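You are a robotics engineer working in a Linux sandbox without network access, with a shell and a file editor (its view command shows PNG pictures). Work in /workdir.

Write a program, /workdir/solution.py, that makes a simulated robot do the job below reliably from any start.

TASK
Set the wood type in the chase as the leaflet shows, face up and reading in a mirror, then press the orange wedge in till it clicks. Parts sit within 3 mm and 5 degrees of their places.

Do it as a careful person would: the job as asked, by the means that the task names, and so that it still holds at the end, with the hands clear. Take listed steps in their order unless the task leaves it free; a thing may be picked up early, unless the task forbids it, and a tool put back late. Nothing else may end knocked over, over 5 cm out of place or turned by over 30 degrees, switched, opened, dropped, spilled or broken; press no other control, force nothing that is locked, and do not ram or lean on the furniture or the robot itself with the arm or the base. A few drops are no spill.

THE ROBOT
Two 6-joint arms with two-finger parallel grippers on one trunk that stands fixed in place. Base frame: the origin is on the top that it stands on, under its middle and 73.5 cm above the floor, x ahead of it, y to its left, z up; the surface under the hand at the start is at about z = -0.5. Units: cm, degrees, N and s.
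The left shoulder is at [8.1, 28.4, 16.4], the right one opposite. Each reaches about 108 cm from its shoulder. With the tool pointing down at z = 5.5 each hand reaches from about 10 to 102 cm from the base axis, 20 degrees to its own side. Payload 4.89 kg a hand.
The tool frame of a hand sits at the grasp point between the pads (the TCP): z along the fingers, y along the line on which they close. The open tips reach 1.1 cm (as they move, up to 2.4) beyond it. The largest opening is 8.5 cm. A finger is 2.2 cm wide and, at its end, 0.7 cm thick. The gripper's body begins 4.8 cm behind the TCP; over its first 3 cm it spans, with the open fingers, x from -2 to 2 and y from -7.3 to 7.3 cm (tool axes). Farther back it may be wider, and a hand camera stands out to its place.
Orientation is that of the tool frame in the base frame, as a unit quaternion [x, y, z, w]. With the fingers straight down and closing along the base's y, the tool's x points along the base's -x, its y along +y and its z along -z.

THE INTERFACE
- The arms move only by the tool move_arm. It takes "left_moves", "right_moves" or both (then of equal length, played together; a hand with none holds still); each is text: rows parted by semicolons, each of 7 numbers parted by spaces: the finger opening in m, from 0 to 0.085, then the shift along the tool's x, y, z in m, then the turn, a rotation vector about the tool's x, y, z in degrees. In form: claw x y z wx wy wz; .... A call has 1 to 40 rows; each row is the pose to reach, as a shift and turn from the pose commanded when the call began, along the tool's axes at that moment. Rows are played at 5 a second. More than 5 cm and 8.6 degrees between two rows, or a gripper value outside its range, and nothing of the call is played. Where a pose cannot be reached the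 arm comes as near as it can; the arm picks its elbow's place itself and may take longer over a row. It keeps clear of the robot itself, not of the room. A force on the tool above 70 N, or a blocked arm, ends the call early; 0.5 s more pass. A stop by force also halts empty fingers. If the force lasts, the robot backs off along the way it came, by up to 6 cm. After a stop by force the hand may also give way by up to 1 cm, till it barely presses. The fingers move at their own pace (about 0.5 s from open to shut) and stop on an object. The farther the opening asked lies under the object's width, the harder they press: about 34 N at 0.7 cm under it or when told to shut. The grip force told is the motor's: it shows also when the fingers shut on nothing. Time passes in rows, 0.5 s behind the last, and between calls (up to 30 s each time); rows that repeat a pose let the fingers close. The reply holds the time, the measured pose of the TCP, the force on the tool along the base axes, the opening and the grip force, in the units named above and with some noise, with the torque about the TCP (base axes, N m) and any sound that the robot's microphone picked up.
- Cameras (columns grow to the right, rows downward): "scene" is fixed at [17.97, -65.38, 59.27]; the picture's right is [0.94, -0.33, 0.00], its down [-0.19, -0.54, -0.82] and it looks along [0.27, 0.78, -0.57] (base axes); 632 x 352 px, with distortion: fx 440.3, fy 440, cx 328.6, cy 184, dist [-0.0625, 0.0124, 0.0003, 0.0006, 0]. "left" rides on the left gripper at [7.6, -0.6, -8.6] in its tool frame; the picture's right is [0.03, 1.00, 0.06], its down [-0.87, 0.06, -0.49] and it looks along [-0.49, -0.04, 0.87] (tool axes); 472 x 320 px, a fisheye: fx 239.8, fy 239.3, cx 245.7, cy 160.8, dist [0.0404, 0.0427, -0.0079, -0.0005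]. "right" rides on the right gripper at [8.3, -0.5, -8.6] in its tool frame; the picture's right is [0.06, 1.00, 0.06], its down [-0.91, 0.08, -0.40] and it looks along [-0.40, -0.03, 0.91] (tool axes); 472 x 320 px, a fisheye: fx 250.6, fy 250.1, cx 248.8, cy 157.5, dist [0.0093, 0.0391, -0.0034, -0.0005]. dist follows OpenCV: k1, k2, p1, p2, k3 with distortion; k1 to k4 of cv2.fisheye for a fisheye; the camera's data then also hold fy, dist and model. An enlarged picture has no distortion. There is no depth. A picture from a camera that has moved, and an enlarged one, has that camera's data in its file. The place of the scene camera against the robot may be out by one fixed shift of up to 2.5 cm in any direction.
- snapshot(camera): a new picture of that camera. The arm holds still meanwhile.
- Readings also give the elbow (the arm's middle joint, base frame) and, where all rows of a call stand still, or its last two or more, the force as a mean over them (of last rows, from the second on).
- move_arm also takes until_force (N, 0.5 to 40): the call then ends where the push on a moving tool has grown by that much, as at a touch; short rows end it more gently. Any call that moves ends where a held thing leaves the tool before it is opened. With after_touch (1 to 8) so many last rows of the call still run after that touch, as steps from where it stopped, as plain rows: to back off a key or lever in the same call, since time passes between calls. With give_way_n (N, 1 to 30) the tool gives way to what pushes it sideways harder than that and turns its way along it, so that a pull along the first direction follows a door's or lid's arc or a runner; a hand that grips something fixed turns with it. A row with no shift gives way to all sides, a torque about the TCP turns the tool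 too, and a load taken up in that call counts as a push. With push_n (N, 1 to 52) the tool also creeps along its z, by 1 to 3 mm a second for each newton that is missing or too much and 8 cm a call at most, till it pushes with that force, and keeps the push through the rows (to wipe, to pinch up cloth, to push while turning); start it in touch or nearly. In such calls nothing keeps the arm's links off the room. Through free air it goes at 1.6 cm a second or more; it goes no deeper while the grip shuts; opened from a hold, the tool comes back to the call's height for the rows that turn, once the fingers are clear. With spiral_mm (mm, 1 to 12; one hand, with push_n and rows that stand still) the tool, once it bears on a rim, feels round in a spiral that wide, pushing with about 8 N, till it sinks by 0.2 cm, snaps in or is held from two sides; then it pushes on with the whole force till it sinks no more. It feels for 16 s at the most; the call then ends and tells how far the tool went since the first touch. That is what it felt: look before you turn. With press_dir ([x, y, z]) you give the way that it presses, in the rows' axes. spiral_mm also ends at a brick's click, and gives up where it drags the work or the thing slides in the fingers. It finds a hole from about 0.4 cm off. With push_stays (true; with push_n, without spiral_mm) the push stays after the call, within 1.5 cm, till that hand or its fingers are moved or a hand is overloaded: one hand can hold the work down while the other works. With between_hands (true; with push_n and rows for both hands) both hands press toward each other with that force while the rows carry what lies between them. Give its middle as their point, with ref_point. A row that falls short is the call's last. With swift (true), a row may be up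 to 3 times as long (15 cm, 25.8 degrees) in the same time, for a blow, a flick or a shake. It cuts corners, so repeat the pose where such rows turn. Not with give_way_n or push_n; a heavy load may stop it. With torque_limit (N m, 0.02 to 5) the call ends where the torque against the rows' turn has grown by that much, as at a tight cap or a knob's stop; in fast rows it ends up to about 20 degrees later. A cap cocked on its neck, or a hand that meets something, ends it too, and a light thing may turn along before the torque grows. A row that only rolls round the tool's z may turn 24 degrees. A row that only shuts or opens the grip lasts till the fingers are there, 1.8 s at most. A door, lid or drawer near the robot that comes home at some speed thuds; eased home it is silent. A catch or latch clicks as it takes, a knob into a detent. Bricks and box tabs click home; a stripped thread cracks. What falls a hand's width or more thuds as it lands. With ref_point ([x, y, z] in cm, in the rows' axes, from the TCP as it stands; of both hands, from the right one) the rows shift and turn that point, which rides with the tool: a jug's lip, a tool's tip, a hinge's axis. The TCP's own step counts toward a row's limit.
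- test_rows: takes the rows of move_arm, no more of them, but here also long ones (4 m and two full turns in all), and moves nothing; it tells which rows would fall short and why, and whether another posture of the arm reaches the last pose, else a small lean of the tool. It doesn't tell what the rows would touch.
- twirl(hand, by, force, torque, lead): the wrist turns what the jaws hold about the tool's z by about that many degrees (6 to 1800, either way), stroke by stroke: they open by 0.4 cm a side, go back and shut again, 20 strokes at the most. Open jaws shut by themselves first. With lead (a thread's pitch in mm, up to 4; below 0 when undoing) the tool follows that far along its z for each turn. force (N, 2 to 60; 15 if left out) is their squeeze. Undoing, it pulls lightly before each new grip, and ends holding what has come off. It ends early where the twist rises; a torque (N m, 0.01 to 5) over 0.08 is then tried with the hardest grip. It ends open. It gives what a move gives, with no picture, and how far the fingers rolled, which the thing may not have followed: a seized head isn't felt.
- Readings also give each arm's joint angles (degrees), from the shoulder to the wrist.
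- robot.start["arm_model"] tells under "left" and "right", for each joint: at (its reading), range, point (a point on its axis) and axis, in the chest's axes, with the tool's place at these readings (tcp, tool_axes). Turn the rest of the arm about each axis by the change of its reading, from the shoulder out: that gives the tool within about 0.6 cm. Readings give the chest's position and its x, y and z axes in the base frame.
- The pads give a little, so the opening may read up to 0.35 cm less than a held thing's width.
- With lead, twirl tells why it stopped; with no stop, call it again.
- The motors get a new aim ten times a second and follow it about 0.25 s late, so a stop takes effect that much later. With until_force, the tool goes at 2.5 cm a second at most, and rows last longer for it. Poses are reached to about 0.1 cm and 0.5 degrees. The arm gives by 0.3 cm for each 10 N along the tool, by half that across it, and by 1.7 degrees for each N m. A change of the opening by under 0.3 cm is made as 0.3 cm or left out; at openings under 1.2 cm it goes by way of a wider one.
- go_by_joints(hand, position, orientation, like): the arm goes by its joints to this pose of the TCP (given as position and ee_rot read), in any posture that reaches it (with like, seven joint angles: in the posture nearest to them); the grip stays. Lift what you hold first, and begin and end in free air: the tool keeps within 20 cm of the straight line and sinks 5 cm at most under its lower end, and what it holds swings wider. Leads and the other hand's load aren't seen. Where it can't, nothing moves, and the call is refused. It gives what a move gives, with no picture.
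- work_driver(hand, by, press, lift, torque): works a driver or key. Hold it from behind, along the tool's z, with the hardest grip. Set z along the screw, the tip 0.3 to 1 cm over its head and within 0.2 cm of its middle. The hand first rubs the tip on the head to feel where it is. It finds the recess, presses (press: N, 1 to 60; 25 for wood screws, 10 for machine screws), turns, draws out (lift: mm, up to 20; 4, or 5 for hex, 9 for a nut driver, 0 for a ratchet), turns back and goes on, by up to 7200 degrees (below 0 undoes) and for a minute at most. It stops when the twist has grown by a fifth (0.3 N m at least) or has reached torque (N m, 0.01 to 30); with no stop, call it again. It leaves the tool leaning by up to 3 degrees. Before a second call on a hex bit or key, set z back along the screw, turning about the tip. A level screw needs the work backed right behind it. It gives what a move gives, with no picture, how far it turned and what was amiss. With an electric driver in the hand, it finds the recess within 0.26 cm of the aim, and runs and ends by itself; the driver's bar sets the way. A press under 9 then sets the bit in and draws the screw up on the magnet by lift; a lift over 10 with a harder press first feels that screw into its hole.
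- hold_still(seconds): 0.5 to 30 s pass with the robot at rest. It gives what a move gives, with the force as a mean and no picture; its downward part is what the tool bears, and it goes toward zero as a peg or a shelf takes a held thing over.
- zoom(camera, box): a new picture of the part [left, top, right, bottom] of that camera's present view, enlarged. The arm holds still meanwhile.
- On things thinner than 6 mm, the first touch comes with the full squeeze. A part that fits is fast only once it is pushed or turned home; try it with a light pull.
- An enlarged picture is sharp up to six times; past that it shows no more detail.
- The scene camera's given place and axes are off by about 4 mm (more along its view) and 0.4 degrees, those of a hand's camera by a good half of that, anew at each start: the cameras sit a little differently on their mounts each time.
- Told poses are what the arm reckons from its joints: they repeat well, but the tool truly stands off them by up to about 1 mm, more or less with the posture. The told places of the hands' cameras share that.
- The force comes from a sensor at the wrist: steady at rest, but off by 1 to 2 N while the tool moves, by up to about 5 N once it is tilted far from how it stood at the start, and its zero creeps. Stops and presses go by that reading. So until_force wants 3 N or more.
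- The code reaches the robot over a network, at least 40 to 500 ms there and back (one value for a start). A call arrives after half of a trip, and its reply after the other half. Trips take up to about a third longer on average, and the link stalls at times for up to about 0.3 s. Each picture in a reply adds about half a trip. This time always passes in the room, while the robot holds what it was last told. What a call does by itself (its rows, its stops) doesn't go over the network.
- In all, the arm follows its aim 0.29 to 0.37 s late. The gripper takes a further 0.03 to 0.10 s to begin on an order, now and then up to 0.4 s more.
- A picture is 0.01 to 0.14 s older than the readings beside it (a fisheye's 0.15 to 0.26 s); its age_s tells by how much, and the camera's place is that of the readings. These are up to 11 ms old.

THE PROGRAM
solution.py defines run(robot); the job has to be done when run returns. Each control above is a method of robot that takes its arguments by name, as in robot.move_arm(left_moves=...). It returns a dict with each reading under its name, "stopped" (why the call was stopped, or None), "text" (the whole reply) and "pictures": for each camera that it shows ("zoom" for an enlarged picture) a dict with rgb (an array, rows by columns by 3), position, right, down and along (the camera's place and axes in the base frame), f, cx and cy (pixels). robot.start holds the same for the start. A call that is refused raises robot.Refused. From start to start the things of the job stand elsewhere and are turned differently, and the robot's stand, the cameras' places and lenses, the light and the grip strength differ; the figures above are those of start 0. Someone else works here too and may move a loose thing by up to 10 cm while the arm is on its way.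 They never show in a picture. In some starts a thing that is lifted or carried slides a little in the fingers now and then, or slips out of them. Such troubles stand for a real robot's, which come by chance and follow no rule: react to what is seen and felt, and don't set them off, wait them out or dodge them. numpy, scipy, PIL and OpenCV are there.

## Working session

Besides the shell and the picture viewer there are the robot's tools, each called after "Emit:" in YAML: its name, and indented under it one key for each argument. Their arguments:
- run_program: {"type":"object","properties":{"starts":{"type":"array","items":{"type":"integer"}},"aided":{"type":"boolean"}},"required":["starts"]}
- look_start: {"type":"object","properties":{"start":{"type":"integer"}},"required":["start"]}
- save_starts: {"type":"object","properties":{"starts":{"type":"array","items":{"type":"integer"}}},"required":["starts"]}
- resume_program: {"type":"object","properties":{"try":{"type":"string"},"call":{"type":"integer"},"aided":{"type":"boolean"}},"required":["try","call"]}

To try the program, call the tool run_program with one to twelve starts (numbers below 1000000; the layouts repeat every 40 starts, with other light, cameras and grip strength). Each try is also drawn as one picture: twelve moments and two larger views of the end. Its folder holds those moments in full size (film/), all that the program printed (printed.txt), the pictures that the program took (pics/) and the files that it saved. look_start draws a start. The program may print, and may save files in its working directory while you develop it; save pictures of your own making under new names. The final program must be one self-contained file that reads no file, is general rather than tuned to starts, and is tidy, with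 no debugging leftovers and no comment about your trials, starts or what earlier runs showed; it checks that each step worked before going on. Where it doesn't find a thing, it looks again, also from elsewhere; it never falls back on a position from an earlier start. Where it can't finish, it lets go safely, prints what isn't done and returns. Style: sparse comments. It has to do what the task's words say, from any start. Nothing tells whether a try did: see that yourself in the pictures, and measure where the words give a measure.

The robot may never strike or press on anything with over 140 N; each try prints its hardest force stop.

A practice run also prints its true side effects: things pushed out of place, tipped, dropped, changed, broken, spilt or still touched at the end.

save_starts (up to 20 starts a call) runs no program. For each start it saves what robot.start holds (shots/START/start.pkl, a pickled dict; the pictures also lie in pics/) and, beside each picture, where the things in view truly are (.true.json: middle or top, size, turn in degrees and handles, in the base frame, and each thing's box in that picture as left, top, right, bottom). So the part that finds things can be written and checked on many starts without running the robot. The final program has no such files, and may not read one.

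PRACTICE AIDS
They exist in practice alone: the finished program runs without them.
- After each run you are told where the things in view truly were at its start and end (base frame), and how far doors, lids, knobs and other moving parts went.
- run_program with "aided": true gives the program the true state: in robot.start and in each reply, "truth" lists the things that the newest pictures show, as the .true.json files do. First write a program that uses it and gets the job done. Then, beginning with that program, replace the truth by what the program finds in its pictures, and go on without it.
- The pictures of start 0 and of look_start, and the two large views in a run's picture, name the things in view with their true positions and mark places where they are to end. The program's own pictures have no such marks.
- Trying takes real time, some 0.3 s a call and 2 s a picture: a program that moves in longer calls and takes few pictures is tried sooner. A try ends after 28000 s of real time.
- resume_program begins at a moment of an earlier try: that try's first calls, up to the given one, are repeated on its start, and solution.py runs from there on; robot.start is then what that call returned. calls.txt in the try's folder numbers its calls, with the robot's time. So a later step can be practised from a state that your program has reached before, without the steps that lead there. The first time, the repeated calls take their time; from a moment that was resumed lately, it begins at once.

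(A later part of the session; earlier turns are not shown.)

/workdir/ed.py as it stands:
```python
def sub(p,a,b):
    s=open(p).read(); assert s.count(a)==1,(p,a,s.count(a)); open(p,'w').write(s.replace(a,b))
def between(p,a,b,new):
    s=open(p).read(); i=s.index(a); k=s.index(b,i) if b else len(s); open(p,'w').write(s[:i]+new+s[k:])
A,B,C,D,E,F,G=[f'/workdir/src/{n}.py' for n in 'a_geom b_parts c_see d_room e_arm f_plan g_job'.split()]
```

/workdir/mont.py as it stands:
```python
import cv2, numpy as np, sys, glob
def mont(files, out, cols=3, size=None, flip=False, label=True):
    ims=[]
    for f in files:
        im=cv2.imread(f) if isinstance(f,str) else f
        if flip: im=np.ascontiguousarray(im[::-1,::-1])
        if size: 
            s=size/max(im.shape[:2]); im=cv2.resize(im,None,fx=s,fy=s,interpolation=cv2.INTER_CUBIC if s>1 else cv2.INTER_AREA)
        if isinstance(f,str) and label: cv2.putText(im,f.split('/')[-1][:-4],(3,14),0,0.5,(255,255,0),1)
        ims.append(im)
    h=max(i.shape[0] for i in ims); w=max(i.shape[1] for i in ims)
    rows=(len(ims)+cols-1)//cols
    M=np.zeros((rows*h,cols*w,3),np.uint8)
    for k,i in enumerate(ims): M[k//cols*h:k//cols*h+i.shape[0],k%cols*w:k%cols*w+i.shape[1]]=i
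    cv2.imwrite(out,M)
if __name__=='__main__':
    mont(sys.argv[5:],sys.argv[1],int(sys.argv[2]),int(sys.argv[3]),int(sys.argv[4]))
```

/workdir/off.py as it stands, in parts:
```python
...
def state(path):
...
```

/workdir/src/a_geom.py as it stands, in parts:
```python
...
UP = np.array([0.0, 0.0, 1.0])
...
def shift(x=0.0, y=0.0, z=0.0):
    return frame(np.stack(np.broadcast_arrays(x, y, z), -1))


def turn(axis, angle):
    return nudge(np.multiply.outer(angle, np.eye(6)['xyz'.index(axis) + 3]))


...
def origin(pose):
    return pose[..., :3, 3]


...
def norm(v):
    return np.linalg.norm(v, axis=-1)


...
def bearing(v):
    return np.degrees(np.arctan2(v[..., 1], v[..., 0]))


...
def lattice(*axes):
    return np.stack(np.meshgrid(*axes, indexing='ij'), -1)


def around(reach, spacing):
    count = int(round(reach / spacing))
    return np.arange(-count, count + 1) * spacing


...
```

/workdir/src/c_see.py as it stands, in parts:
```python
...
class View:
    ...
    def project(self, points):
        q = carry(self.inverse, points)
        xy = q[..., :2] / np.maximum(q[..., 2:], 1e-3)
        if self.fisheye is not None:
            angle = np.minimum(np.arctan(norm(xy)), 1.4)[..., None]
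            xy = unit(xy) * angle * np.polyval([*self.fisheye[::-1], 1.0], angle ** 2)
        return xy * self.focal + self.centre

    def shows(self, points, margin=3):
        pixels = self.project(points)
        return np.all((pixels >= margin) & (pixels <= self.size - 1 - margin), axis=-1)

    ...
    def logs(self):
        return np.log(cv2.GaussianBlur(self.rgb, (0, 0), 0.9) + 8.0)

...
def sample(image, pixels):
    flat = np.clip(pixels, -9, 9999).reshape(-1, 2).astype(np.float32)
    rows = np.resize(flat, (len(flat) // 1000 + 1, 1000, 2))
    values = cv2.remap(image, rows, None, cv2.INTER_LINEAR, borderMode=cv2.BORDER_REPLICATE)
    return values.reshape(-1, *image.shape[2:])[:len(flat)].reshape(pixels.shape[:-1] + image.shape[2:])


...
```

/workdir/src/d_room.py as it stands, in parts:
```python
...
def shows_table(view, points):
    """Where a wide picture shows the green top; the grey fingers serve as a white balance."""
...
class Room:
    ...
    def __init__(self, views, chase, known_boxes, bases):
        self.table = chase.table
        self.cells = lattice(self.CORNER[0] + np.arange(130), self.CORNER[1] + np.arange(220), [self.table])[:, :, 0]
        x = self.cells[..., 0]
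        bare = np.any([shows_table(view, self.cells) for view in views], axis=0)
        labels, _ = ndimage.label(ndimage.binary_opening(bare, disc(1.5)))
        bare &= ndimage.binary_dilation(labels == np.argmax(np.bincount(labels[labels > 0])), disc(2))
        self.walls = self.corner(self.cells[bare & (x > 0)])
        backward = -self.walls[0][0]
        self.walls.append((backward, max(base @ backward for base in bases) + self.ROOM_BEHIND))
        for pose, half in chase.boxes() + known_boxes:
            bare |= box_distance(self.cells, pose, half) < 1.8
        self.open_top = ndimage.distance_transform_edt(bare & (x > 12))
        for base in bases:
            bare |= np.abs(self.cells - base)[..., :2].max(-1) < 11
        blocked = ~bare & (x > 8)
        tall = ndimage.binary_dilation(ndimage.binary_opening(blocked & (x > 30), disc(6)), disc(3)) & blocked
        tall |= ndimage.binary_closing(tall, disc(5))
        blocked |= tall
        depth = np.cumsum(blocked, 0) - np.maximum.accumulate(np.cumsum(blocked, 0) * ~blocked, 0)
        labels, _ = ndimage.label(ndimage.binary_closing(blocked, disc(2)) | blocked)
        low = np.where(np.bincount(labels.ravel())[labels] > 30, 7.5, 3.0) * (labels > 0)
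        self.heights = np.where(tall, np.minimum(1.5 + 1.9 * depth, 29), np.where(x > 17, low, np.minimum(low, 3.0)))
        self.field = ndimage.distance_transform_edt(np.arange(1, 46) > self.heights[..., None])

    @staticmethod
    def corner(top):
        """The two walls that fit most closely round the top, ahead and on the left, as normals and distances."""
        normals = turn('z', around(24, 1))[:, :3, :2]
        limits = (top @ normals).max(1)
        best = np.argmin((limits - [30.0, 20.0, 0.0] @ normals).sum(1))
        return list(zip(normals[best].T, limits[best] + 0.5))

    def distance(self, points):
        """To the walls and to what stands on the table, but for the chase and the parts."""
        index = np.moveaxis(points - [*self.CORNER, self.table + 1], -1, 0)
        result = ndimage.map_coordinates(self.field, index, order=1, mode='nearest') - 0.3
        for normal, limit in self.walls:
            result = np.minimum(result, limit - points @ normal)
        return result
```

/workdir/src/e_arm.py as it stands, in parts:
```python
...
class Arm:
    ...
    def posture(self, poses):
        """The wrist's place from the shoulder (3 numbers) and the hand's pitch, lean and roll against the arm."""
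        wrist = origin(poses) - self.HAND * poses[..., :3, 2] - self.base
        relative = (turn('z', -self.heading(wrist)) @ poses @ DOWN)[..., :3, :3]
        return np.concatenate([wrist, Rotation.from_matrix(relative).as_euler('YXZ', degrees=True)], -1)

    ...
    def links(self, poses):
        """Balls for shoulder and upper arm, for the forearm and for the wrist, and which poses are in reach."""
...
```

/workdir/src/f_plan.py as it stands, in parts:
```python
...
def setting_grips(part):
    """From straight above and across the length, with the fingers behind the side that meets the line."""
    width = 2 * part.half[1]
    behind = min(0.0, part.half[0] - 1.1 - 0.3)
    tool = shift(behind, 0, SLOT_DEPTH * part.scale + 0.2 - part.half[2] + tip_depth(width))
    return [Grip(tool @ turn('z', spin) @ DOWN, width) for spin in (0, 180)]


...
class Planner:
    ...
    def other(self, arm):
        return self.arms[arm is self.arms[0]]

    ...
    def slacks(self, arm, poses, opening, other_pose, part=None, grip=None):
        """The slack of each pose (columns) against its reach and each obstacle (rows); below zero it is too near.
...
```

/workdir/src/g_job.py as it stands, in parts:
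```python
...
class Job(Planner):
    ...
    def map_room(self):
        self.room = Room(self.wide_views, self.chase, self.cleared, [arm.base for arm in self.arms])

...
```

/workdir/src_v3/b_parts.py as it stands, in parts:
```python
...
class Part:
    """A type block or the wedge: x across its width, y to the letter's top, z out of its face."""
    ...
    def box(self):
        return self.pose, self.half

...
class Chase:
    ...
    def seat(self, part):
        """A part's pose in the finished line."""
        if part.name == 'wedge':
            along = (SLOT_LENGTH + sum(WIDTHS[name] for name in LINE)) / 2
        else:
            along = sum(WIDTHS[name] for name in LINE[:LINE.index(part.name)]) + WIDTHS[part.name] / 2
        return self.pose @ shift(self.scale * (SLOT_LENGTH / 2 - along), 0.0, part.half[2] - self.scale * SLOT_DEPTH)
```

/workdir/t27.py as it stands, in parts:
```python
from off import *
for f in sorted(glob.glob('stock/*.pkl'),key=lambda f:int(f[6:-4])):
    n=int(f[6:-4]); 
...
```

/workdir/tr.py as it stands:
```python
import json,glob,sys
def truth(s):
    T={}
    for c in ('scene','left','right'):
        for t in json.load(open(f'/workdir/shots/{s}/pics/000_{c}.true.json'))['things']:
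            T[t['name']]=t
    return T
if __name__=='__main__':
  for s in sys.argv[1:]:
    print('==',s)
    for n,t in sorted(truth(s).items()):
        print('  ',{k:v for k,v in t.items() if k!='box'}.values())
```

Emit:
run_program:
  starts: [4,11,10,14,15,17,18,19]

```text
start 4: the program ran to its end; ended at 763 s after 413 calls; force stops 0; side effects: none; picture: runs/022_start4/film.png
truly, at the start (base frame, cm): letter t type block middle [5.9, 13.1, 0.4], turned 31.0 degrees; letter h type block middle [19.4, 17.2, 0.4], turned -128.0 degrees; letter a type block middle [40.8, 38.6, 0.4], turned -121.0 degrees; letter n type block middle [33.2, -2.9, 0.4], turned -35.0 degrees; letter k type block middle [43.7, 15.5, 0.4], turned 114.0 degrees; heart type block middle [25.9, 20.2, 0.4], turned 115.0 degrees; letter y type block middle [40.4, 21.9, 0.4], turned 66.0 degrees; letter o type block middle [16.3, 39.2, 0.4], turned 95.0 degrees; letter u type block middle [8.6, -12.1, 0.4], turned -132.0 degrees; lock wedge middle [21.0, -1.9, 0.0], turned 166.0 degrees; type leaflet middle [61.2, 17.6, 13.3], turned -95.0 degrees; letter e type block middle [41.5, 49.6, 0.2], turned 96.0 degrees; letter l type block middle [42.7, -11.7, 0.7], turned -119.0 degrees; yellow ribbon spool middle [41.7, -22.2, 2.3], turned 54.0 degrees; dispenser cheek middle [27.3, -18.0, 3.2], turned 15.0 degrees
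truly, at the end (base frame, cm): letter t type block middle [31.3, 9.1, 1.2], turned -95.0 degrees; letter h type block middle [31.5, 11.2, 1.2], turned 85.0 degrees; letter a type block middle [31.7, 13.5, 1.2], turned -95.0 degrees; letter n type block middle [32.0, 15.8, 1.2], turned 85.0 degrees; letter k type block middle [32.2, 18.1, 1.2], turned -95.0 degrees; heart type block middle [32.4, 20.6, 1.2], turned -95.0 degrees; letter y type block middle [32.6, 23.1, 1.2], turned -95.0 degrees; letter o type block middle [32.8, 25.3, 1.2], turned -95.0 degrees; letter u type block middle [33.0, 27.6, 1.2], turned -95.0 degrees; lock wedge middle [33.2, 29.6, 1.1], turned -95.0 degrees
The line is set and the wedge has clicked in.

start 11: the program ran to its end; ended at 824 s after 377 calls; force stops 0; side effects: none; picture: runs/022_start11/film.png
truly, at the start (base frame, cm): letter t type block middle [14.9, 30.3, 0.6], turned 89.0 degrees; letter h type block middle [16.9, 5.4, 0.6], turned 107.0 degrees; letter a type block middle [27.6, -6.8, 0.6], turned 29.0 degrees; letter n type block middle [20.1, -14.3, 0.6], turned -115.0 degrees; letter k type block middle [30.7, 11.1, 0.6], turned -2.0 degrees; heart type block middle [14.5, -11.1, 0.6], turned 20.0 degrees; letter y type block middle [36.5, 37.9, 0.6], turned -5.0 degrees; letter o type block middle [8.4, -0.5, 0.6], turned 168.0 degrees; letter u type block middle [29.1, -17.0, 0.6], turned -158.0 degrees; lock wedge middle [40.4, 13.9, 0.3], turned 135.0 degrees; type leaflet middle [54.2, 16.8, 12.9], turned -77.0 degrees; yellow ribbon spool middle [47.1, -19.1, 2.7], turned 62.0 degrees; blue ribbon spool middle [44.4, -24.2, 3.1], turned 62.0 degrees; letter e type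 block middle [22.6, 44.2, 0.5], turned 162.0 degrees; letter l type block middle [32.7, -12.8, 0.6], turned -110.0 degrees; spool rest middle [44.2, -24.5, 0.3], turned -118.0 degrees
truly, at the end (base frame, cm): letter t type block middle [25.1, 1.4, 1.4], turned -77.0 degrees; letter h type block middle [24.6, 3.4, 1.4], turned -77.0 degrees; letter a type block middle [24.1, 5.6, 1.4], turned -77.0 degrees; letter n type block middle [23.6, 7.8, 1.4], turned -77.0 degrees; letter k type block middle [23.1, 9.9, 1.4], turned -77.0 degrees; heart type block middle [22.6, 12.2, 1.4], turned -77.0 degrees; letter y type block middle [22.0, 14.5, 1.4], turned -77.0 degrees; letter o type block middle [21.5, 16.6, 1.4], turned -77.0 degrees; letter u type block middle [21.1, 18.7, 1.4], turned -77.0 degrees; lock wedge middle [20.6, 20.6, 1.4], turned -77.0 degrees
The line is set and the wedge has clicked in.

start 10: the program ran to its end; ended at 643 s after 377 calls; force stops 0; side effects: none; picture: runs/022_start10/film.png
truly, at the start (base frame, cm): letter t type block middle [34.8, -6.7, 0.5], turned 18.0 degrees; letter h type block middle [20.5, 3.6, 0.5], turned -176.0 degrees; letter a type block middle [37.1, 14.7, 0.5], turned 101.0 degrees; letter n type block middle [38.0, 8.8, 0.5], turned -58.0 degrees; letter k type block middle [27.4, -19.2, 0.5], turned -102.0 degrees; heart type block middle [40.9, -19.8, 0.5], turned 78.0 degrees; letter y type block middle [34.2, 1.5, 0.5], turned -144.0 degrees; letter o type block middle [26.5, -25.4, 0.5], turned 9.0 degrees; letter u type block middle [12.5, -6.8, 0.5], turned 35.0 degrees; lock wedge middle [38.8, 21.9, 0.2], turned -124.0 degrees; type leaflet middle [58.2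, 3.6, 12.7], turned -91.0 degrees; yellow ribbon spool middle [38.6, -33.4, 2.9], turned 77.0 degrees; letter e type block middle [33.2, 29.0, 0.3], turned 46.0 degrees; blue ribbon spool middle [37.3, -38.7, 3.1], turned -103.0 degrees; spool rest middle [37.2, -39.1, 0.3], turned -103.0 degrees; red ribbon spool middle [36.0, -44.4, 2.7], turned 77.0 degrees
truly, at the end (base frame, cm): letter t type block middle [26.6, -4.5, 1.4], turned -92.0 degrees; letter h type block middle [26.6, -2.4, 1.4], turned 88.0 degrees; letter a type block middle [26.7, 0.0, 1.4], turned -92.0 degrees; letter n type block middle [26.8, 2.3, 1.4], turned 88.0 degrees; letter k type block middle [26.8, 4.6, 1.4], turned -92.0 degrees; heart type block middle [26.9, 7.1, 1.4], turned -92.0 degrees; letter y type block middle [27.0, 9.6, 1.4], turned -92.0 degrees; letter o type block middle [27.1, 11.9, 1.4], turned -92.0 degrees; letter u type block middle [27.2, 14.2, 1.4], turned -92.0 degrees; lock wedge middle [27.2, 16.3, 1.3], turned -92.0 degrees
The line is set and the wedge has clicked in.

start 14: the program ran to its end; ended at 822 s after 431 calls; force stops 0; side effects: none; picture: runs/022_start14/film.png
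truly, at the start (base frame, cm): letter t type block middle [37.5, 22.2, 1.1], turned 179.0 degrees; letter h type block middle [24.5, 24.7, 1.1], turned -23.0 degrees; letter a type block middle [35.6, 7.6, 1.1], turned 154.0 degrees; letter n type block middle [21.6, 31.8, 1.1], turned -68.0 degrees; letter k type block middle [34.3, -7.5, 1.1], turned -68.0 degrees; heart type block middle [46.2, 40.0, 1.1], turned -84.0 degrees; letter y type block middle [32.6, 33.5, 1.1], turned 39.0 degrees; letter o type block middle [12.7, 0.2, 1.1], turned -174.0 degrees; letter u type block middle [18.6, 1.9, 1.1], turned 11.0 degrees; lock wedge middle [37.0, 13.9, 0.7], turned -141.0 degrees; type leaflet middle [60.6, 5.0, 13.8], turned -101.0 degrees; letter e type block middle [36.6, 37.1, 1.1], turned -132.0 degrees; letter l type block middle [33.6, -15.6, 1.1], turned -78.0 degrees; yellow ribbon spool middle [38.2, -28.8, 3.4], turned 100.0 degrees; blue ribbon spool middle [39.1, -34.1, 3.4], turned 100.0 degrees; spool rest middle [39.2, -34.5, 0.8], turned -80.0 degrees
truly, at the end (base frame, cm): letter t type block middle [29.0, -1.2, 1.8], turned -98.0 degrees; letter h type block middle [29.2, 0.7, 1.8], turned 82.0 degrees; letter a type block middle [29.5, 2.8, 1.8], turned -98.0 degrees; letter n type block middle [29.8, 5.0, 1.8], turned -98.0 degrees; letter k type block middle [30.1, 7.0, 1.8], turned -98.0 degrees; heart type block middle [30.4, 9.3, 1.8], turned -98.0 degrees; letter y type block middle [30.8, 11.5, 1.8], turned -98.0 degrees; letter o type block middle [31.0, 13.6, 1.8], turned -98.0 degrees; letter u type block middle [31.4, 15.7, 1.8], turned -98.0 degrees; lock wedge middle [31.6, 17.5, 1.8], turned -98.0 degrees
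The line is set and the wedge has clicked in.

start 15: the program ran to its end; ended at 710 s after 339 calls; force stops 0; side effects: none; picture: runs/022_start15/film.png
truly, at the start (base frame, cm): letter t type block middle [41.5, 22.8, 0.1], turned -74.0 degrees; letter h type block middle [36.4, 17.1, 0.1], turned -68.0 degrees; letter a type block middle [31.4, 48.7, 0.1], turned -127.0 degrees; letter n type block middle [19.8, 21.4, 0.1], turned 50.0 degrees; letter k type block middle [30.4, 3.6, 0.1], turned -145.0 degrees; heart type block middle [46.9, 45.7, 0.1], turned 3.0 degrees; letter y type block middle [45.4, 19.1, 0.1], turned 64.0 degrees; letter o type block middle [18.0, 10.6, 0.1], turned 99.0 degrees; letter u type block middle [24.2, 41.2, 0.1], turned -91.0 degrees; lock wedge middle [41.2, 36.8, -0.2], turned 87.0 degrees; type leaflet middle [61.8, 9.0, 11.9], turned -99.0 degrees; letter e type block middle [39.0, 46.1, 0.0], turned 56.0 degrees; letter l type block middle [31.7, -4.5, 0.2], turned -72.0 degrees; yellow ribbon spool middle [36.4, -20.1, 2.6], turned 80.0 degrees; blue ribbon spool middle [35.3, -25.8, 2.8], turned 80.0 degrees
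truly, at the end (base frame, cm): letter t type block middle [29.4, 12.1, 0.9], turned -100.0 degrees; letter h type block middle [29.8, 14.0, 0.9], turned 80.0 degrees; letter a type block middle [30.2, 16.1, 0.9], turned -100.0 degrees; letter n type block middle [30.6, 18.2, 0.9], turned -100.0 degrees; letter k type block middle [30.9, 20.2, 0.9], turned -100.0 degrees; heart type block middle [31.3, 22.5, 0.9], turned -100.0 degrees; letter y type block middle [31.7, 24.7, 0.9], turned -100.0 degrees; letter o type block middle [32.1, 26.7, 0.9], turned -100.0 degrees; letter u type block middle [32.5, 28.8, 0.9], turned -100.0 degrees; lock wedge middle [32.8, 30.6, 0.8], turned 80.0 degrees
The line is set and the wedge has clicked in.

start 17: the program ran to its end; ended at 774 s after 359 calls; force stops 0; side effects: none; picture: runs/022_start17/film.png
truly, at the start (base frame, cm): letter t type block middle [38.2, -17.7, 0.7], turned -100.0 degrees; letter h type block middle [31.1, -23.9, 0.7], turned 85.0 degrees; letter a type block middle [8.4, -21.6, 0.7], turned 171.0 degrees; letter n type block middle [41.5, -7.2, 0.7], turned 158.0 degrees; letter k type block middle [24.7, -15.5, 0.7], turned 60.0 degrees; heart type block middle [20.2, 22.8, 0.7], turned -89.0 degrees; letter y type block middle [21.1, -7.8, 0.7], turned 120.0 degrees; letter o type block middle [23.6, 5.7, 0.7], turned -123.0 degrees; letter u type block middle [45.1, 26.2, 0.7], turned 162.0 degrees; lock wedge middle [40.5, 12.1, 0.3], turned 90.0 degrees; red ribbon spool middle [38.5, -48.7, 3.3], turned 105.0 degrees; blue ribbon spool middle [37.1, -43.3, 3.2], turned 105.0 degrees; type leaflet middle [60.7, -1.8, 12.6], turned -90.0 degrees; yellow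 ribbon spool middle [35.7, -38.2, 2.9], turned -75.0 degrees; spool rest middle [37.2, -43.7, 0.4], turned -75.0 degrees; letter l type block middle [38.4, -29.5, 0.6], turned -139.0 degrees
truly, at the end (base frame, cm): letter t type block middle [29.8, -9.4, 1.6], turned -96.0 degrees; letter h type block middle [30.0, -7.2, 1.6], turned 84.0 degrees; letter a type block middle [30.3, -4.8, 1.6], turned -96.0 degrees; letter n type block middle [30.5, -2.5, 1.6], turned -96.0 degrees; letter k type block middle [30.8, -0.1, 1.6], turned -96.0 degrees; heart type block middle [31.1, 2.4, 1.6], turned -96.0 degrees; letter y type block middle [31.3, 4.9, 1.6], turned -96.0 degrees; letter o type block middle [31.6, 7.3, 1.6], turned 84.0 degrees; letter u type block middle [31.8, 9.6, 1.6], turned -96.0 degrees; lock wedge middle [32.0, 11.6, 1.5], turned 84.0 degrees
The line is set and the wedge has clicked in.

start 18: the program ran to its end; ended at 120 s after 73 calls; force stops 0; side effects: none; picture: runs/022_start18/film.png
truly, at the start (base frame, cm): letter t type block middle [14.1, 27.8, 1.1], turned -165.0 degrees; letter h type block middle [42.9, 31.2, 1.1], turned -158.0 degrees; letter a type block middle [43.8, 49.1, 1.1], turned 9.0 degrees; letter n type block middle [18.9, 55.7, 1.1], turned 163.0 degrees; letter k type block middle [29.2, 21.1, 1.1], turned 138.0 degrees; heart type block middle [46.6, 62.8, 1.1], turned 115.0 degrees; letter y type block middle [42.6, 36.0, 1.1], turned -91.0 degrees; letter o type block middle [38.1, 23.1, 1.1], turned 132.0 degrees; letter u type block middle [44.6, 54.5, 1.1], turned -85.0 degrees; lock wedge middle [38.9, 65.1, 0.7], turned -62.0 degrees; yellow ribbon spool middle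 [39.6, -1.8, 3.6], turned -92.0 degrees; blue ribbon spool middle [39.4, -6.9, 3.5], turned 88.0 degrees; letter l type block middle [38.5, 10.4, 1.2], turned -60.0 degrees; dispenser cheek middle [23.9, 2.4, 3.6], turned 33.0 degrees; red ribbon spool middle [39.2, -12.5, 3.2], turned -87.0 degrees; spool rest middle [39.4, -7.3, 0.8], turned -92.0 degrees
truly, at the end (base frame, cm): letter t type block middle [14.1, 27.8, 1.1], turned -165.0 degrees; letter h type block middle [42.9, 31.2, 1.1], turned -158.0 degrees; letter a type block middle [43.8, 49.1, 1.1], turned 9.0 degrees; letter n type block middle [18.9, 55.7, 1.1], turned 163.0 degrees; letter k type block middle [29.2, 21.1, 1.1], turned 138.0 degrees; heart type block middle [46.6, 62.8, 1.1], turned 115.0 degrees; letter y type block middle [42.6, 36.0, 1.1], turned -91.0 degrees; letter o type block middle [38.1, 23.1, 1.1], turned 132.0 degrees; letter u type block middle [44.6, 54.5, 1.1], turned -85.0 degrees; lock wedge middle [38.9, 65.1, 0.7], turned -62.0 degrees
Not done: no hand can reach the T block. Not set: T, H, A, N, K, heart, Y, O, U, wedge.

start 19: the program ran to its end; ended at 609 s after 361 calls; force stops 0; side effects: none; picture: runs/022_start19/film.png
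truly, at the start (base frame, cm): letter t type block middle [42.4, 42.7, 0.6], turned 101.0 degrees; letter h type block middle [28.4, 31.5, 0.6], turned -16.0 degrees; letter a type block middle [21.7, 10.9, 0.6], turned -37.0 degrees; letter n type block middle [40.9, 12.7, 0.6], turned 108.0 degrees; letter k type block middle [33.9, 4.3, 0.6], turned 145.0 degrees; heart type block middle [20.7, -0.2, 0.6], turned 165.0 degrees; letter y type block middle [47.6, -0.8, 0.6], turned 125.0 degrees; letter o type block middle [38.6, 21.0, 0.6], turned -21.0 degrees; letter u type block middle [44.8, 26.1, 0.6], turned -128.0 degrees; lock wedge middle [16.6, 4.4, 0.3], turned -31.0 degrees; type leaflet middle [61.4, 3.9, 11.8], turned -93.0 degrees; letter e type block middle [33.4, 41.5, 0.7], turned -42.0 degrees; letter l type block middle [39.7, -22.6, 1.1], turned -128.0 degrees; dispenser cheek middle [30.4, -30.2, 2.9], turned -22.0 degrees; dispenser cheek middle [25.9, -28.4, 2.9], turned -22.0 degrees; yellow ribbon spool middle [41.8, -35.5, 2.9], turned 53.0 degrees
truly, at the end (base frame, cm): letter t type block middle [28.2, -1.6, 1.5], turned -92.0 degrees; letter h type block middle [28.3, 0.6, 1.5], turned 88.0 degrees; letter a type block middle [28.4, 2.9, 1.5], turned -92.0 degrees; letter n type block middle [28.5, 5.2, 1.5], turned -92.0 degrees; letter k type block middle [28.5, 7.4, 1.5], turned -92.0 degrees; heart type block middle [28.6, 9.9, 1.5], turned -92.0 degrees; letter y type block middle [28.7, 12.3, 1.5], turned -92.0 degrees; letter o type block middle [28.8, 14.5, 1.5], turned 88.0 degrees; letter u type block middle [28.9, 16.8, 1.5], turned -92.0 degrees; lock wedge middle [28.9, 18.8, 1.4], turned -92.0 degrees
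The line is set and the wedge has clicked in.
```

```bash
cd /workdir && python3 lg.py 022; for d in runs/022*; do n=${d##*start}; cp $d/*stock.pkl stock/$n.pkl; done; cut -c1-330 runs/022_start18/log.txt; cat t23.py
```

```text
022_start4 right 6 0.98|ex wedge 0.95|T:rR28|LOST Y moved|search Y|O:rR40!|O! meet the robot's body; short by 0.4 cm and 0.0 degrees)"]|O! stopped in row 4 (right hand): the held thing left the tool; the commanded pose is now th|LOST O it left the fingers|search O|FINAL [] -0.13..-0.01 press 22.0
022_start10 right 6 0.99|ex wedge 0.99|K:rR15|O:rR15|U:rR15|FINAL [] -0.11..0.01 press 45.6
022_start11 left 6 0.93|ex wedge 0.93|T:lR40|O:lR28|hold U 0.7/0.68|wedge! None {'the left forearm leant on something, up to 26 N': ''} []|wedge! None {'the left forearm leant on something, up to 38 N': '', 'hardest press of base, trun|wedge! None {'hardest press of base, trunk or arm so far': '35 N'} []|wedge! F17 {'hardest press of base, trunk or arm so far': '35 N'} []|wedge! None {'hardest press of base, trunk or arm so far': '35 N'} []|wedge! None {'hardest press of base, trunk or arm so far': '35 N'} []|wedge! None {'hardest press of base, trunk or arm so far': '35 N'} []|wedge! None {'hardest press of base, trunk or arm so far': '35 N'} []|wedge! None {'hardest press of base, trunk or arm so far': '35 N'} []|wedge! None {'hardest press of base, trunk or arm so far': '35 N'} []|wedge! None {'hardest press of base, trunk or arm so far': '35 N'} []|wedge! None {'hardest press of base, trunk or arm so far': '35 N'} []|wedge! None {'hardest press of base, trunk or arm so far': '35 N'} []|wedge! None {'hardest press of base, trunk or arm so far': '35 N'} []|FINAL [] -0.14..-0.06|wedge! None {'hardest press of base, trunk or arm so far': '35 N'} [] press 35.3
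022_start14 right 6 0.98|ex wedge 1.0|LOST A moved|search A|N! stopped in row 17 (right hand): the held thing left the tool; the commanded pose is now t|SHORT right [26.16, 17.61, 8.0] [29.97, 5.86, 8.02]|LOST N it left the fingers|search N|K down [[-0.65, 0.02, 0.78]|heart:rR15|O! stopped in row 13 (right hand): the held thing left the tool; the commanded pose is now t|SHORT right [25.22, 9.75, 7.99] [31.2, 14.42, 8.01]|LOST O it left the fingers|search O|FINAL [] -0.13..-0.03 press 49.6
022_start15 left 4 0.85|ex wedge 0.99|N:lR15|U:lR15|FINAL [] -0.13..0.13 press 21.4
022_start17 left 6 0.93|ex wedge 0.99|A:lR50|heart:lR28|FINAL [] -0.16..-0.05 press 9.6
022_start18 left 2 0.99|ex wedge 0.95 press []
022_start19 right 6 0.99|ex wedge 0.99|T:rR15|FINAL [] -0.12..-0.02 press 34.3
chase left 0.84 1.0 [33.99, 44.39, 1.3] 1.01
arrow -117.09
seen {'Y': (0.85, 42.9, 36.0), 'O': (0.85, 38.4, 22.9), 'H': (0.82, 43.2, 31.1), 'heart': (0.87, 47.0, 63.0), 'T': (0.87, 14.0, 27.6), 'E': (0.79, 43.8, 77.0), 'N': (0.76, 18.9, 56.0), 'U': (0.69, 44.9, 54.7), 'A': (0.68, 44.1, 49.1), 'K': (0.83, 29.4, 22.2), 'L': (0.83, 39.0, 10.9)}
touch 0.73 [-0.2, -0.2, 1.3] vision 0.34
arrow 1.7
calibrated left 2 0.99 [33.86, 44.47, 1.73] -98.56 0.9893 table -0.05 [0.08, -0.12, -0.19, 0.05, 0.04, 0.0] 2 [-0.0, -0.3, 0.06, 0.05, 0.01, -0.05]
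seen {'T': (0.87, 13.9, 27.7), 'Y': (0.85, 42.6, 36.0), 'H': (0.82, 42.9, 31.2), 'heart': (0.87, 46.6, 62.9), 'N': (0.76, 18.7, 55.9), 'E': (0.73, 43.5, 76.7), 'U': (0.71, 44.6, 54.6), 'A': (0.66, 43.8, 49.1), 'O': (0.85, 38.1, 23.1), 'K': (0.83, 29.1, 21.5), 'L': (0.84, 38.5, 10.7)}
wedge lumps [[37.86, 64.47, 1.2], [7.36, 32.97, 1.2], [54.36, 39.97, 1.2]]
 circle left [37.86, 64.47, 1.2] 21.0 4 4
 examine wedge [37.86, 64.47, 1.2] 0.95 1.35 [38.95, 65.13, 0.77] 1.1 up [1.0, 0.01, 0.0]
from off import *
def roomimg(j,k=6):
    h=j.room.heights
    im=cv2.applyColorMap((h*8).astype(np.uint8),cv2.COLORMAP_JET); im[h==0]=255
    im=cv2.resize(im,None,fx=k,fy=k,interpolation=cv2.INTER_NEAREST)
    px=lambda p:(int((p[1]+100.5)*k),int((p[0]+30.5)*k))
    for n,l in j.room.walls:
        t=np.cross(n,UP); cv2.line(im,px(n*l+200*t),px(n*l-200*t),(0,0,0),1)
    for pose,half in j.obstacles(None):
        cv2.polylines(im,[cv2.convexHull(np.array([px(p) for p in carry(pose,CUBE*half)]))],True,(0,0,0))
    return im,px
if __name__=='__main__':
    j,s=state(glob.glob(sys.argv[1]+'/*stock.pkl')[0])
    im,px=roomimg(j,5)
    im=np.ascontiguousarray(im[::-1,::-1][40:520,200:800])
    mont([im,draw(s['views'][-3],[])],'v/a.png',2)
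```

View /workdir/runs/022_start18/film.png

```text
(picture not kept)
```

```bash
cd /workdir && grep -n -A22 '^wedge left' runs/022_start11/log.txt | cut -c1-260 | head -34; grep -n -i 'leant' runs/022_start11/calls.txt | cut -c1-200; python3 t23.py runs/022_start18; cat > t29.py <<'E'
from off import *
j,s=state(f'stock/{sys.argv[1]}.pkl')
for arm in j.arms:
    parks=j.parks(j.other(arm)); print(arm.side,'other parks',origin(parks))
    for n in ('T','K','wedge'):
        p=Part(n,j.chase.scale)
        for g in setting_grips(p):
            poses=shift(z=np.array([2.5]))@j.chase.seat(p)@g.tool
            print(' ',n,j.slacks(arm,poses,g.open,parks[0],p)[:8,0],arm.posture(poses[0]))
E
python3 t29.py 18
```

```text
94:wedge left [30.0, 17.0, 0.26] at [40.38, 13.87, 0.26] tilt 0.6 dare 0.0 t 654.6
95- confirm wedge 1.0 None 1.0 [-0.01, -0.01, -0.01, -0.33, 0.15, -0.06]
96-  flipped 0.52
97- pick [0.02, 0.05, -0.07] w 2.96 2.93 20.3 [-0.2, 0.4, 0.2]
98- hold 1.0 [-0.03, -0.03, -0.04, -0.2, 1.19, -0.13] rival 1.0 [-0.03, -0.03, -0.04, -0.2, 1.24, -0.13] 
99- put [0.0, 0.01, 0.04, 0.2, 0.53, -0.03] [-0.7, 0.2, 0.1]
100:wedge left [33.0, 8.0, 0.59] at [30.0, 17.0, 0.26] tilt 45.0 dare 0.0 t 695.5
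101- confirm wedge 1.0 None 1.0 [-0.0, 0.06, 0.05, 0.2, 0.16, 0.06]
102-  flipped 0.52
103- pick [-0.03, 0.02, 0.0] w 2.96 2.93 20.5 [-1.1, 1.1, 0.2]
104- hold 1.0 [-0.04, 0.0, 0.02, 0.05, 0.88, 0.0] rival 1.0 [-0.03, 0.0, 0.03, 0.05, 1.26, 0.01] 
105- put [0.0, 0.02, -0.01, 0.0, 0.42, 0.07] [0.0, 0.3, 2.9]
106:wedge left seat at [33.0, 8.0, 0.59] tilt 0.0 dare 0.0 t 733.1
107- confirm wedge 1.0 None 1.0 [0.09, 0.01, 0.01, -0.03, -0.13, 0.33]
108-  flipped 0.54
109- pick [-0.01, 0.01, -0.04] w 2.96 2.93 21.2 [-0.8, -0.1, 0.5]
110- hold 0.96 [-0.02, -0.02, 0.01, 0.03, 0.26, 0.0] rival 0.96 [-0.03, -0.01, 0.02, 0.05, 0.34, -0.01] 
111- down [0.02, -0.03, 1.25] [-0.06, 0.03, 0.3] [-0.7, 0.9, 0.0] 
112- slide [-0.06, 0.03, 0.3] floor [-0.05, 0.01, 0.17]
113-  ! None {'the left forearm leant on something, up to 26 N': ''} []
114- confirm wedge 0.88 None 1.0 [-0.01, -0.01, 0.06, -0.06, -1.1, -0.31]
115-  flipped 0.28
116-  ! None {'the left forearm leant on something, up to 38 N': '', 'hardest press of base, trunk or arm so far': '35 N'} []
117-  ! None {'hardest press of base, trunk or arm so far': '35 N'} []
118-  ! F17 {'hardest press of base, trunk or arm so far': '35 N'} []
119-  ! None {'hardest press of base, trunk or arm so far': '35 N'} []
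120- press [-0.09, -0.01, -0.09] [-1.4, 0.7, 6.3] False
121-  ! None {'hardest press of base, trunk or arm so far': '35 N'} []
122- press [-0.1, -0.0, -0.08] [-3.7, 1.8, 12.7] False
123-  ! None {'hardest press of base, trunk or arm so far': '35 N'} []
124- press [-0.11, 0.01, -0.07] [-5.3, 2.8, 19.1] False
125-  ! None {'hardest press of base, trunk or arm so far': '35 N'} []
126- press [-0.11, -0.0, -0.05] [-4.1, 3.0, 24.6] False
127-  ! None {'hardest press of base, trunk or arm so far': '35 N'} []
left other parks [[ 48.   -32.22  54.2 ]
 [ 47.26 -54.54  54.2 ]
 [ 35.46 -73.5   54.2 ]
 [ 34.8   -9.9   54.2 ]
 [ 14.89   0.21  54.2 ]]
  T [ 4.48  8.58  6.5  15.01 39.01  9.   -2.07 13.73] [  26.46   -6.91   14.57    0.      0.   -113.26]
  T [ 4.48  8.58  6.5  15.01 39.01  9.   -2.07 13.73] [26.46 -6.91 14.57  0.    0.   66.74]
  K [ 4.81  9.7   6.5  11.5  35.88  9.    1.52 13.73] [  27.75    1.65   14.57    0.      0.   -130.78]
  K [ 4.81  7.2   6.5  11.5  35.88  9.    1.52 13.73] [27.75  1.65 14.57  0.    0.   49.22]
  wedge [ 7.94 13.79  6.5  17.57 40.    9.    8.72 13.73] [  29.44   12.91   14.57    0.      0.   -146.87]
  wedge [ 7.94 10.22  6.5  17.57 40.    9.    8.72 13.73] [29.44 12.91 14.57  0.    0.   33.13]
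right other parks [[48.   32.22 54.2 ]
 [47.26 54.54 54.2 ]
 [35.46 73.5  54.2 ]
 [34.8   9.9  54.2 ]
 [14.89 -0.21 54.2 ]]
  T [24.6  37.77  6.5   1.36  8.47  9.   11.69 13.73] [  26.46   77.09   14.57    0.      0.   -160.15]
  T [24.6  35.42  6.5   1.36  8.47  9.   11.69 13.73] [26.46 77.09 14.57  0.    0.   19.85]
  K [24.6  35.87  6.5   0.08 10.86 -9.   11.54 13.73] [  27.75   85.65   14.57    0.      0.   -162.05]
  K [24.6  31.85  6.5   0.08 10.86 -9.   11.54 13.73] [27.75 85.65 14.57  0.    0.   17.95]
  wedge [34.46 43.26  6.5  -0.97 11.39 -9.    8.89 13.73] [  29.44   96.91   14.57    0.      0.   -164.05]
  wedge [34.46 38.99  6.5  -0.97 11.39 -9.    8.89 13.73] [29.44 96.91 14.57  0.    0.   15.95]
```

View /workdir/v/a.png

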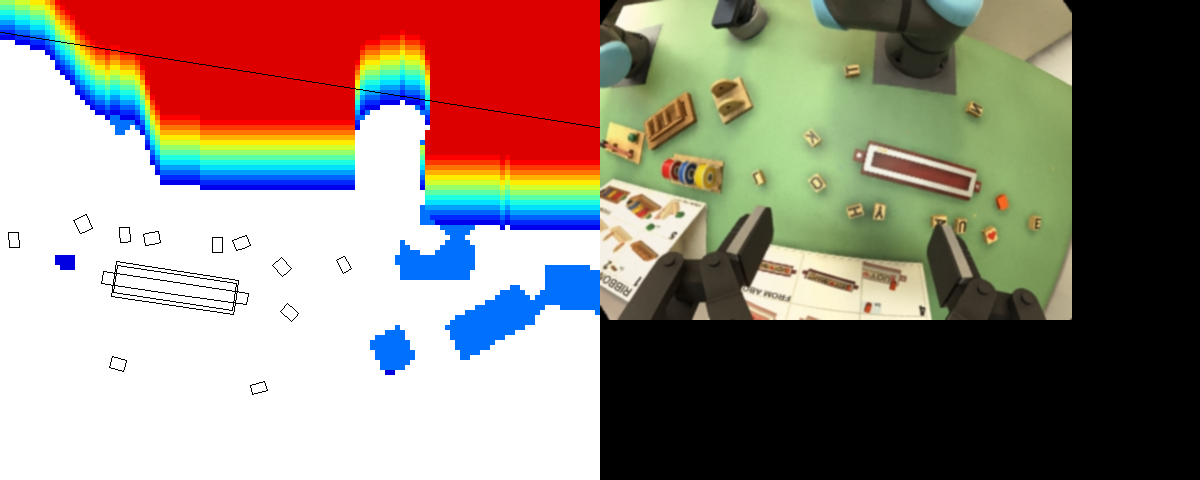

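```bash
cd /workdir && python3 t29.py 11; python3 t23.py runs/022_start11; cat > t30.py <<'E'
from off import *
j,s=state('stock/11.pkl'); arm=j.arms[0]
print(j.room.walls)
p=Part('wedge',j.chase.scale); g=setting_grips(p)[0]
for z in (0,2,4,5.6,8):
    poses=shift(z=np.array([z]))@j.chase.seat(p)@g.tool
    (u,f,w),_=arm.links(poses)
    print(z,f[0,0],u[0,-1],u[0,-2],[ (l-f[0,0,:3]@n-5.8) for n,l in j.room.walls])
E
python3 t30.py; tail -42 runs/022_start11/calls.txt | cut -c1-150 | head -20; ls runs/022_start11/film
```

```text
left other parks [[ 48.   -32.23  54.21]
 [ 47.26 -54.55  54.21]
 [ 35.46 -73.51  54.21]
 [ 34.8   -9.91  54.21]
 [ 14.89   0.2   54.21]]
  T [16.36 22.99  6.5  11.16 19.27  9.   14.16 13.65] [ 18.99 -40.15  14.08   0.     0.   -29.68]
  T [16.36 26.94  6.5  11.16 16.49  9.   14.16 13.65] [ 18.99 -40.15  14.08   0.     0.   150.32]
  K [10.55 14.68  6.5  13.43 25.36  9.   11.69 13.65] [ 17.04 -31.83  14.08   0.     0.   -36.76]
  K [10.55 18.49  6.5  13.43 22.    9.   11.69 13.65] [ 17.04 -31.83  14.08   0.     0.   143.24]
  wedge [ 2.75  4.36  6.46 17.26 34.56  9.    2.84 13.65] [ 14.47 -20.88  14.08   0.     0.   -53.37]
  wedge [ 2.75  6.76  6.5  17.26 30.79  9.    2.84 13.65] [ 14.47 -20.88  14.08   0.     0.   126.63]
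right other parks [[48.   32.21 54.21]
 [47.26 54.53 54.21]
 [34.8   9.89 54.21]
 [14.89 -0.22 54.21]]
  T [18.54 30.61  6.5  10.3  11.27  9.    3.82 13.65] [  18.99   43.85   14.08    0.      0.   -127.11]
  T [18.54 28.58  6.46 10.3  15.23  9.    3.82 13.65] [18.99 43.85 14.08  0.    0.   52.89]
  K [22.22 34.82  6.5   8.59  4.35  9.    2.32 13.65] [  17.04   52.17   14.08    0.      0.   -134.59]
  K [22.22 33.66  6.5   8.59  7.81  9.    2.32 13.65] [17.04 52.17 14.08  0.    0.   45.41]
  wedge [24.6  38.13  6.5   6.8  -0.71  9.    1.02 13.65] [  14.47   63.12   14.08    0.      0.   -141.95]
  wedge [24.6  37.83  6.5   6.8   0.45  9.    1.02 13.65] [14.47 63.12 14.08  0.    0.   38.05]
[(array([0.97, 0.24, 0.  ]), 69.84875891802183), (array([-0.24,  0.97,  0.  ]), 59.44872555111344), (array([-0.97, -0.24, -0.  ]), 23.35106743374882)]
0 [-9.18 47.48 55.74  5.8 ] [-11.57  41.97  55.74   5.8 ] [-14.27  35.74  55.74   5.3 ] [61.46837777995056, 5.359418339336156, 20.131448571820094]
2 [-11.94  48.68  54.37   5.8 ] [-14.33  43.17  54.37   5.8 ] [-17.03  36.93  54.37   5.3 ] [63.85734588820419, 3.5297240747839043, 17.742480463566466]
4 [-14.08  49.6   53.11   5.8 ] [-16.47  44.1   53.11   5.8 ] [-19.17  37.86  53.11   5.3 ] [65.70822623247251, 2.112147532602326, 15.891600119298136]
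5.6 [-15.43  50.19  52.21   5.8 ] [-17.81  44.68  52.21   5.8 ] [-20.52  38.45  52.21   5.3 ] [66.87544570259601, 1.218182157936913, 14.724380649174641]
8 [-16.97  50.86  51.07   5.8 ] [-19.36  45.36  51.07   5.8 ] [-22.07  39.12  51.07   5.3 ] [68.21339277660697, 0.19345768416323228, 13.386433575163682]
336 733.1 s move_arm
337 733.6 s test_rows
338 737.8 s move_arm
339 741.7 s move_arm
340 743.6 s move_arm
341 744.2 s zoom
342 746.9 s move_arm
343 749.5 s move_arm
344 751.6 s move_arm
345 753.6 s move_arm
346 754.2 s test_rows
347 757.5 s move_arm
348 761.0 s move_arm
349 763.1 s move_arm
350 763.7 s zoom
351 766.4 s move_arm
352 769.2 s move_arm
353 771.0 s move_arm
354 773.1 s move_arm
355 775.5 s move_arm
00_0s.png
01_26s.png
02_70s.png
03_95s.png
04_142s.png
05_190s.png
06_276s.png
07_343s.png
08_476s.png
09_589s.png
10_769s.png
11_824s.png
```

View /workdir/v/a.png

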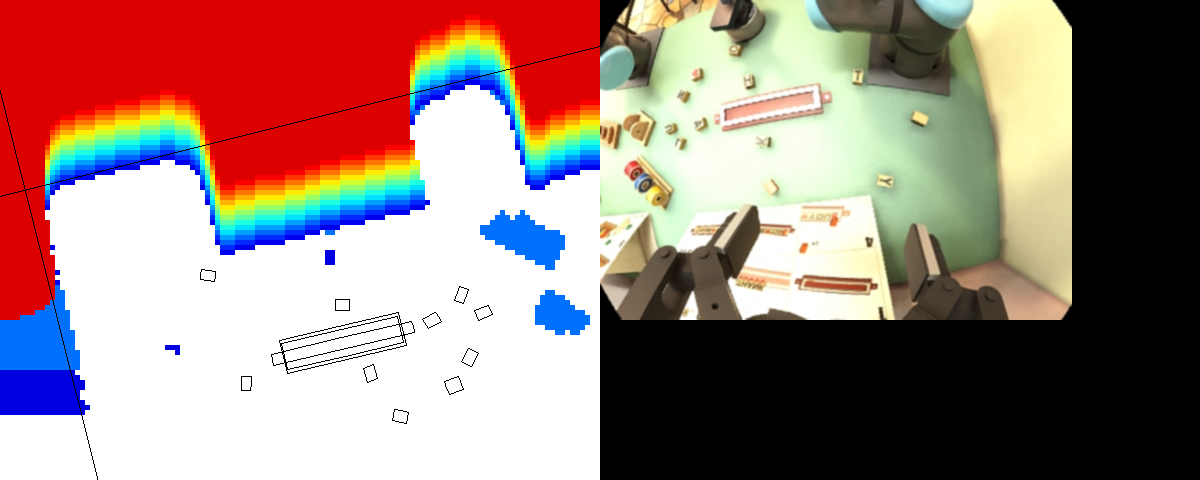

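View /workdir/runs/022_start11/film.png

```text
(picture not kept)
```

```bash
cd /workdir && cat > t31.py <<'E'
from off import *
ims=[]
for f in sorted(glob.glob('stock/*.pkl'),key=lambda f:int(f[6:-4])):
    j,s=state(f); n,l=j.room.walls[1]; a,la=j.room.walls[0]
    v=s['views'][-3]
    g=lattice(np.arange(0,60,0.25),np.arange(-6,6,0.1))
    pts=g[...,:1]*a+(g[...,1:]+l)*n+UP*j.chase.table
    im=np.ascontiguousarray(np.clip(sample(v.rgb,v.project(pts))*v.shows(pts)[...,None],0,255).astype(np.uint8)[...,::-1])
    im[::6,60]=(0,0,255); cv2.putText(im,f[6:-4],(2,15),0,0.5,(0,0,0))
    ims.append(im); print(f,round(l-j.arms[0].base@n,1),round(bearing(a)),end='; ')
ims+= [ims[0]*0]*(-len(ims)%10)
cv2.imwrite('v/a.png',np.vstack([np.hstack(ims[k:k+10]) for k in range(0,len(ims),10)]))
E
python3 t31.py
```

```text
stock/0.pkl 13.8 -1; stock/1.pkl 14.2 4; stock/2.pkl 15.0 8; stock/4.pkl 31.8 -5; stock/5.pkl 16.3 15; stock/6.pkl 56.5 -14; stock/7.pkl 11.8 3; stock/8.pkl 20.2 -8; stock/9.pkl 17.8 -8; stock/10.pkl 16.0 -1; stock/11.pkl 20.2 14; stock/12.pkl 35.7 -14; stock/13.pkl 30.6 6; stock/14.pkl 21.5 -8; stock/15.pkl 35.4 7; stock/16.pkl 13.1 4; stock/17.pkl 14.1 -6; stock/18.pkl 59.3 -9; stock/19.pkl 37.2 -4; 
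```

View /workdir/v/a.png

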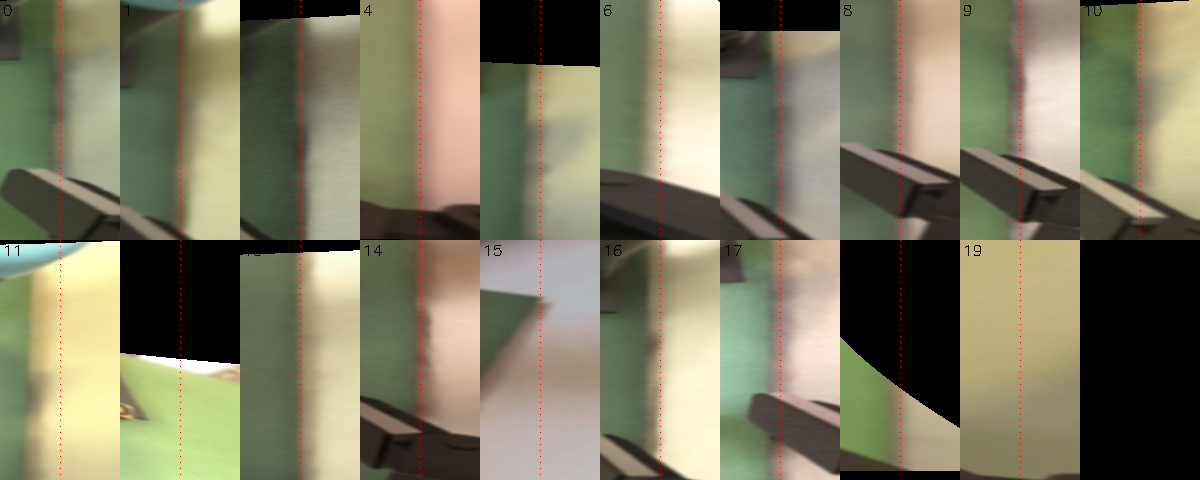

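```bash
cd /workdir && python3 - <<'E'
from ed import *
between(D,'    @staticmethod\n    def corner','    def distance','''    def corner(self, views, top):
        """The walls ahead and on the left, as normals and distances: square lines along which the top ends."""
        normals = turn('z', around(24, 0.5))[:, :3, :2]
        votes = np.zeros((len(normals), 2, 160))
        for view, k in itertools.product(views, (0, 1)):
            cells = self.cells[top & shows_table(view, self.cells)]
            inner, outer = (sample(view.logs(), view.project(cells + step * np.eye(3)[k])) for step in (-0.5, 2.0))
            ending = 4 * np.minimum(norm(outer - inner) / 0.15, 1.0) - 3
            for vote, normal in zip(votes, normals):
                vote[k] += np.histogram(cells @ normal[:, k], 160, (0, 160), weights=ending)[0]
        votes[..., :40] = -np.inf
        best = np.argmax(votes.max(2).sum(1))
        return list(zip(normals[best].T, votes[best].argmax(1) + 1.0))

''')
sub(D,'self.corner(self.cells[bare & (x > 0)])','self.corner(views, bare & (x > 0))')
E
cat > t31.py <<'E'
from off import *
ims=[];K=int(sys.argv[1])
for f in sorted(glob.glob('stock/*.pkl'),key=lambda f:int(f[6:-4])):
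    if sys.argv[2:] and f[6:-4] not in sys.argv[2:]: continue
    j,s=state(f); j.wide_views=s['views'][12:]; j.cleared=[p.box() for p in j.parts.values()]; t=time.time(); j.map_room(); t=time.time()-t
    n,l=j.room.walls[K]; a,la=j.room.walls[1-K]
    v=s['views'][12+K]
    g=lattice(np.arange(0,60,0.25) if K else np.arange(-30,90,0.5),np.arange(-6,6,0.1))
    pts=g[...,:1]*a+(g[...,1:]+l)*n+UP*j.chase.table
    im=np.ascontiguousarray(np.clip(sample(v.rgb,v.project(pts))*v.shows(pts)[...,None],0,255).astype(np.uint8)[...,::-1])
    im[::6,60]=(0,0,255); cv2.putText(im,f[6:-4],(2,15),0,0.5,(0,0,255))
    ims.append(im); print(f[6:-4],round(l-K*j.arms[0].base@n,1),round(bearing(j.room.walls[0][0])),end='; ')
print(t)
ims+= [ims[0]*0]*(-len(ims)%10)
cv2.imwrite('v/a.png' if K else 'v/b.png',np.vstack([np.hstack(ims[k:k+10]) for k in range(0,len(ims),10)]))
E
python3 t31.py 1;python3 t31.py 0
```

```text
0 11.9 0; 1 13.3 2; 2 14.2 8; 4 30.6 -4; 5 14.8 14; 6 54.8 -14; 7 11.3 2; 8 19.6 -8; 9 16.6 -8; 10 15.8 -2; 11 16.4 13; 12 74.8 -14; 13 29.9 6; 14 19.6 -7; 15 33.6 -10; 16 11.4 3; 17 11.6 -6; 18 57.6 -8; 19 18.8 -2; 0.4075167179107666
0 73.0 0; 1 69.0 2; 2 73.0 8; 4 73.0 -4; 5 65.0 14; 6 66.0 -14; 7 47.0 2; 8 74.0 -8; 9 74.0 -8; 10 48.0 -2; 11 68.0 13; 12 67.0 -14; 13 74.0 6; 14 72.0 -7; 15 70.0 -10; 16 74.0 3; 17 74.0 -6; 18 70.0 -8; 19 72.0 -2; 0.4150073528289795
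```

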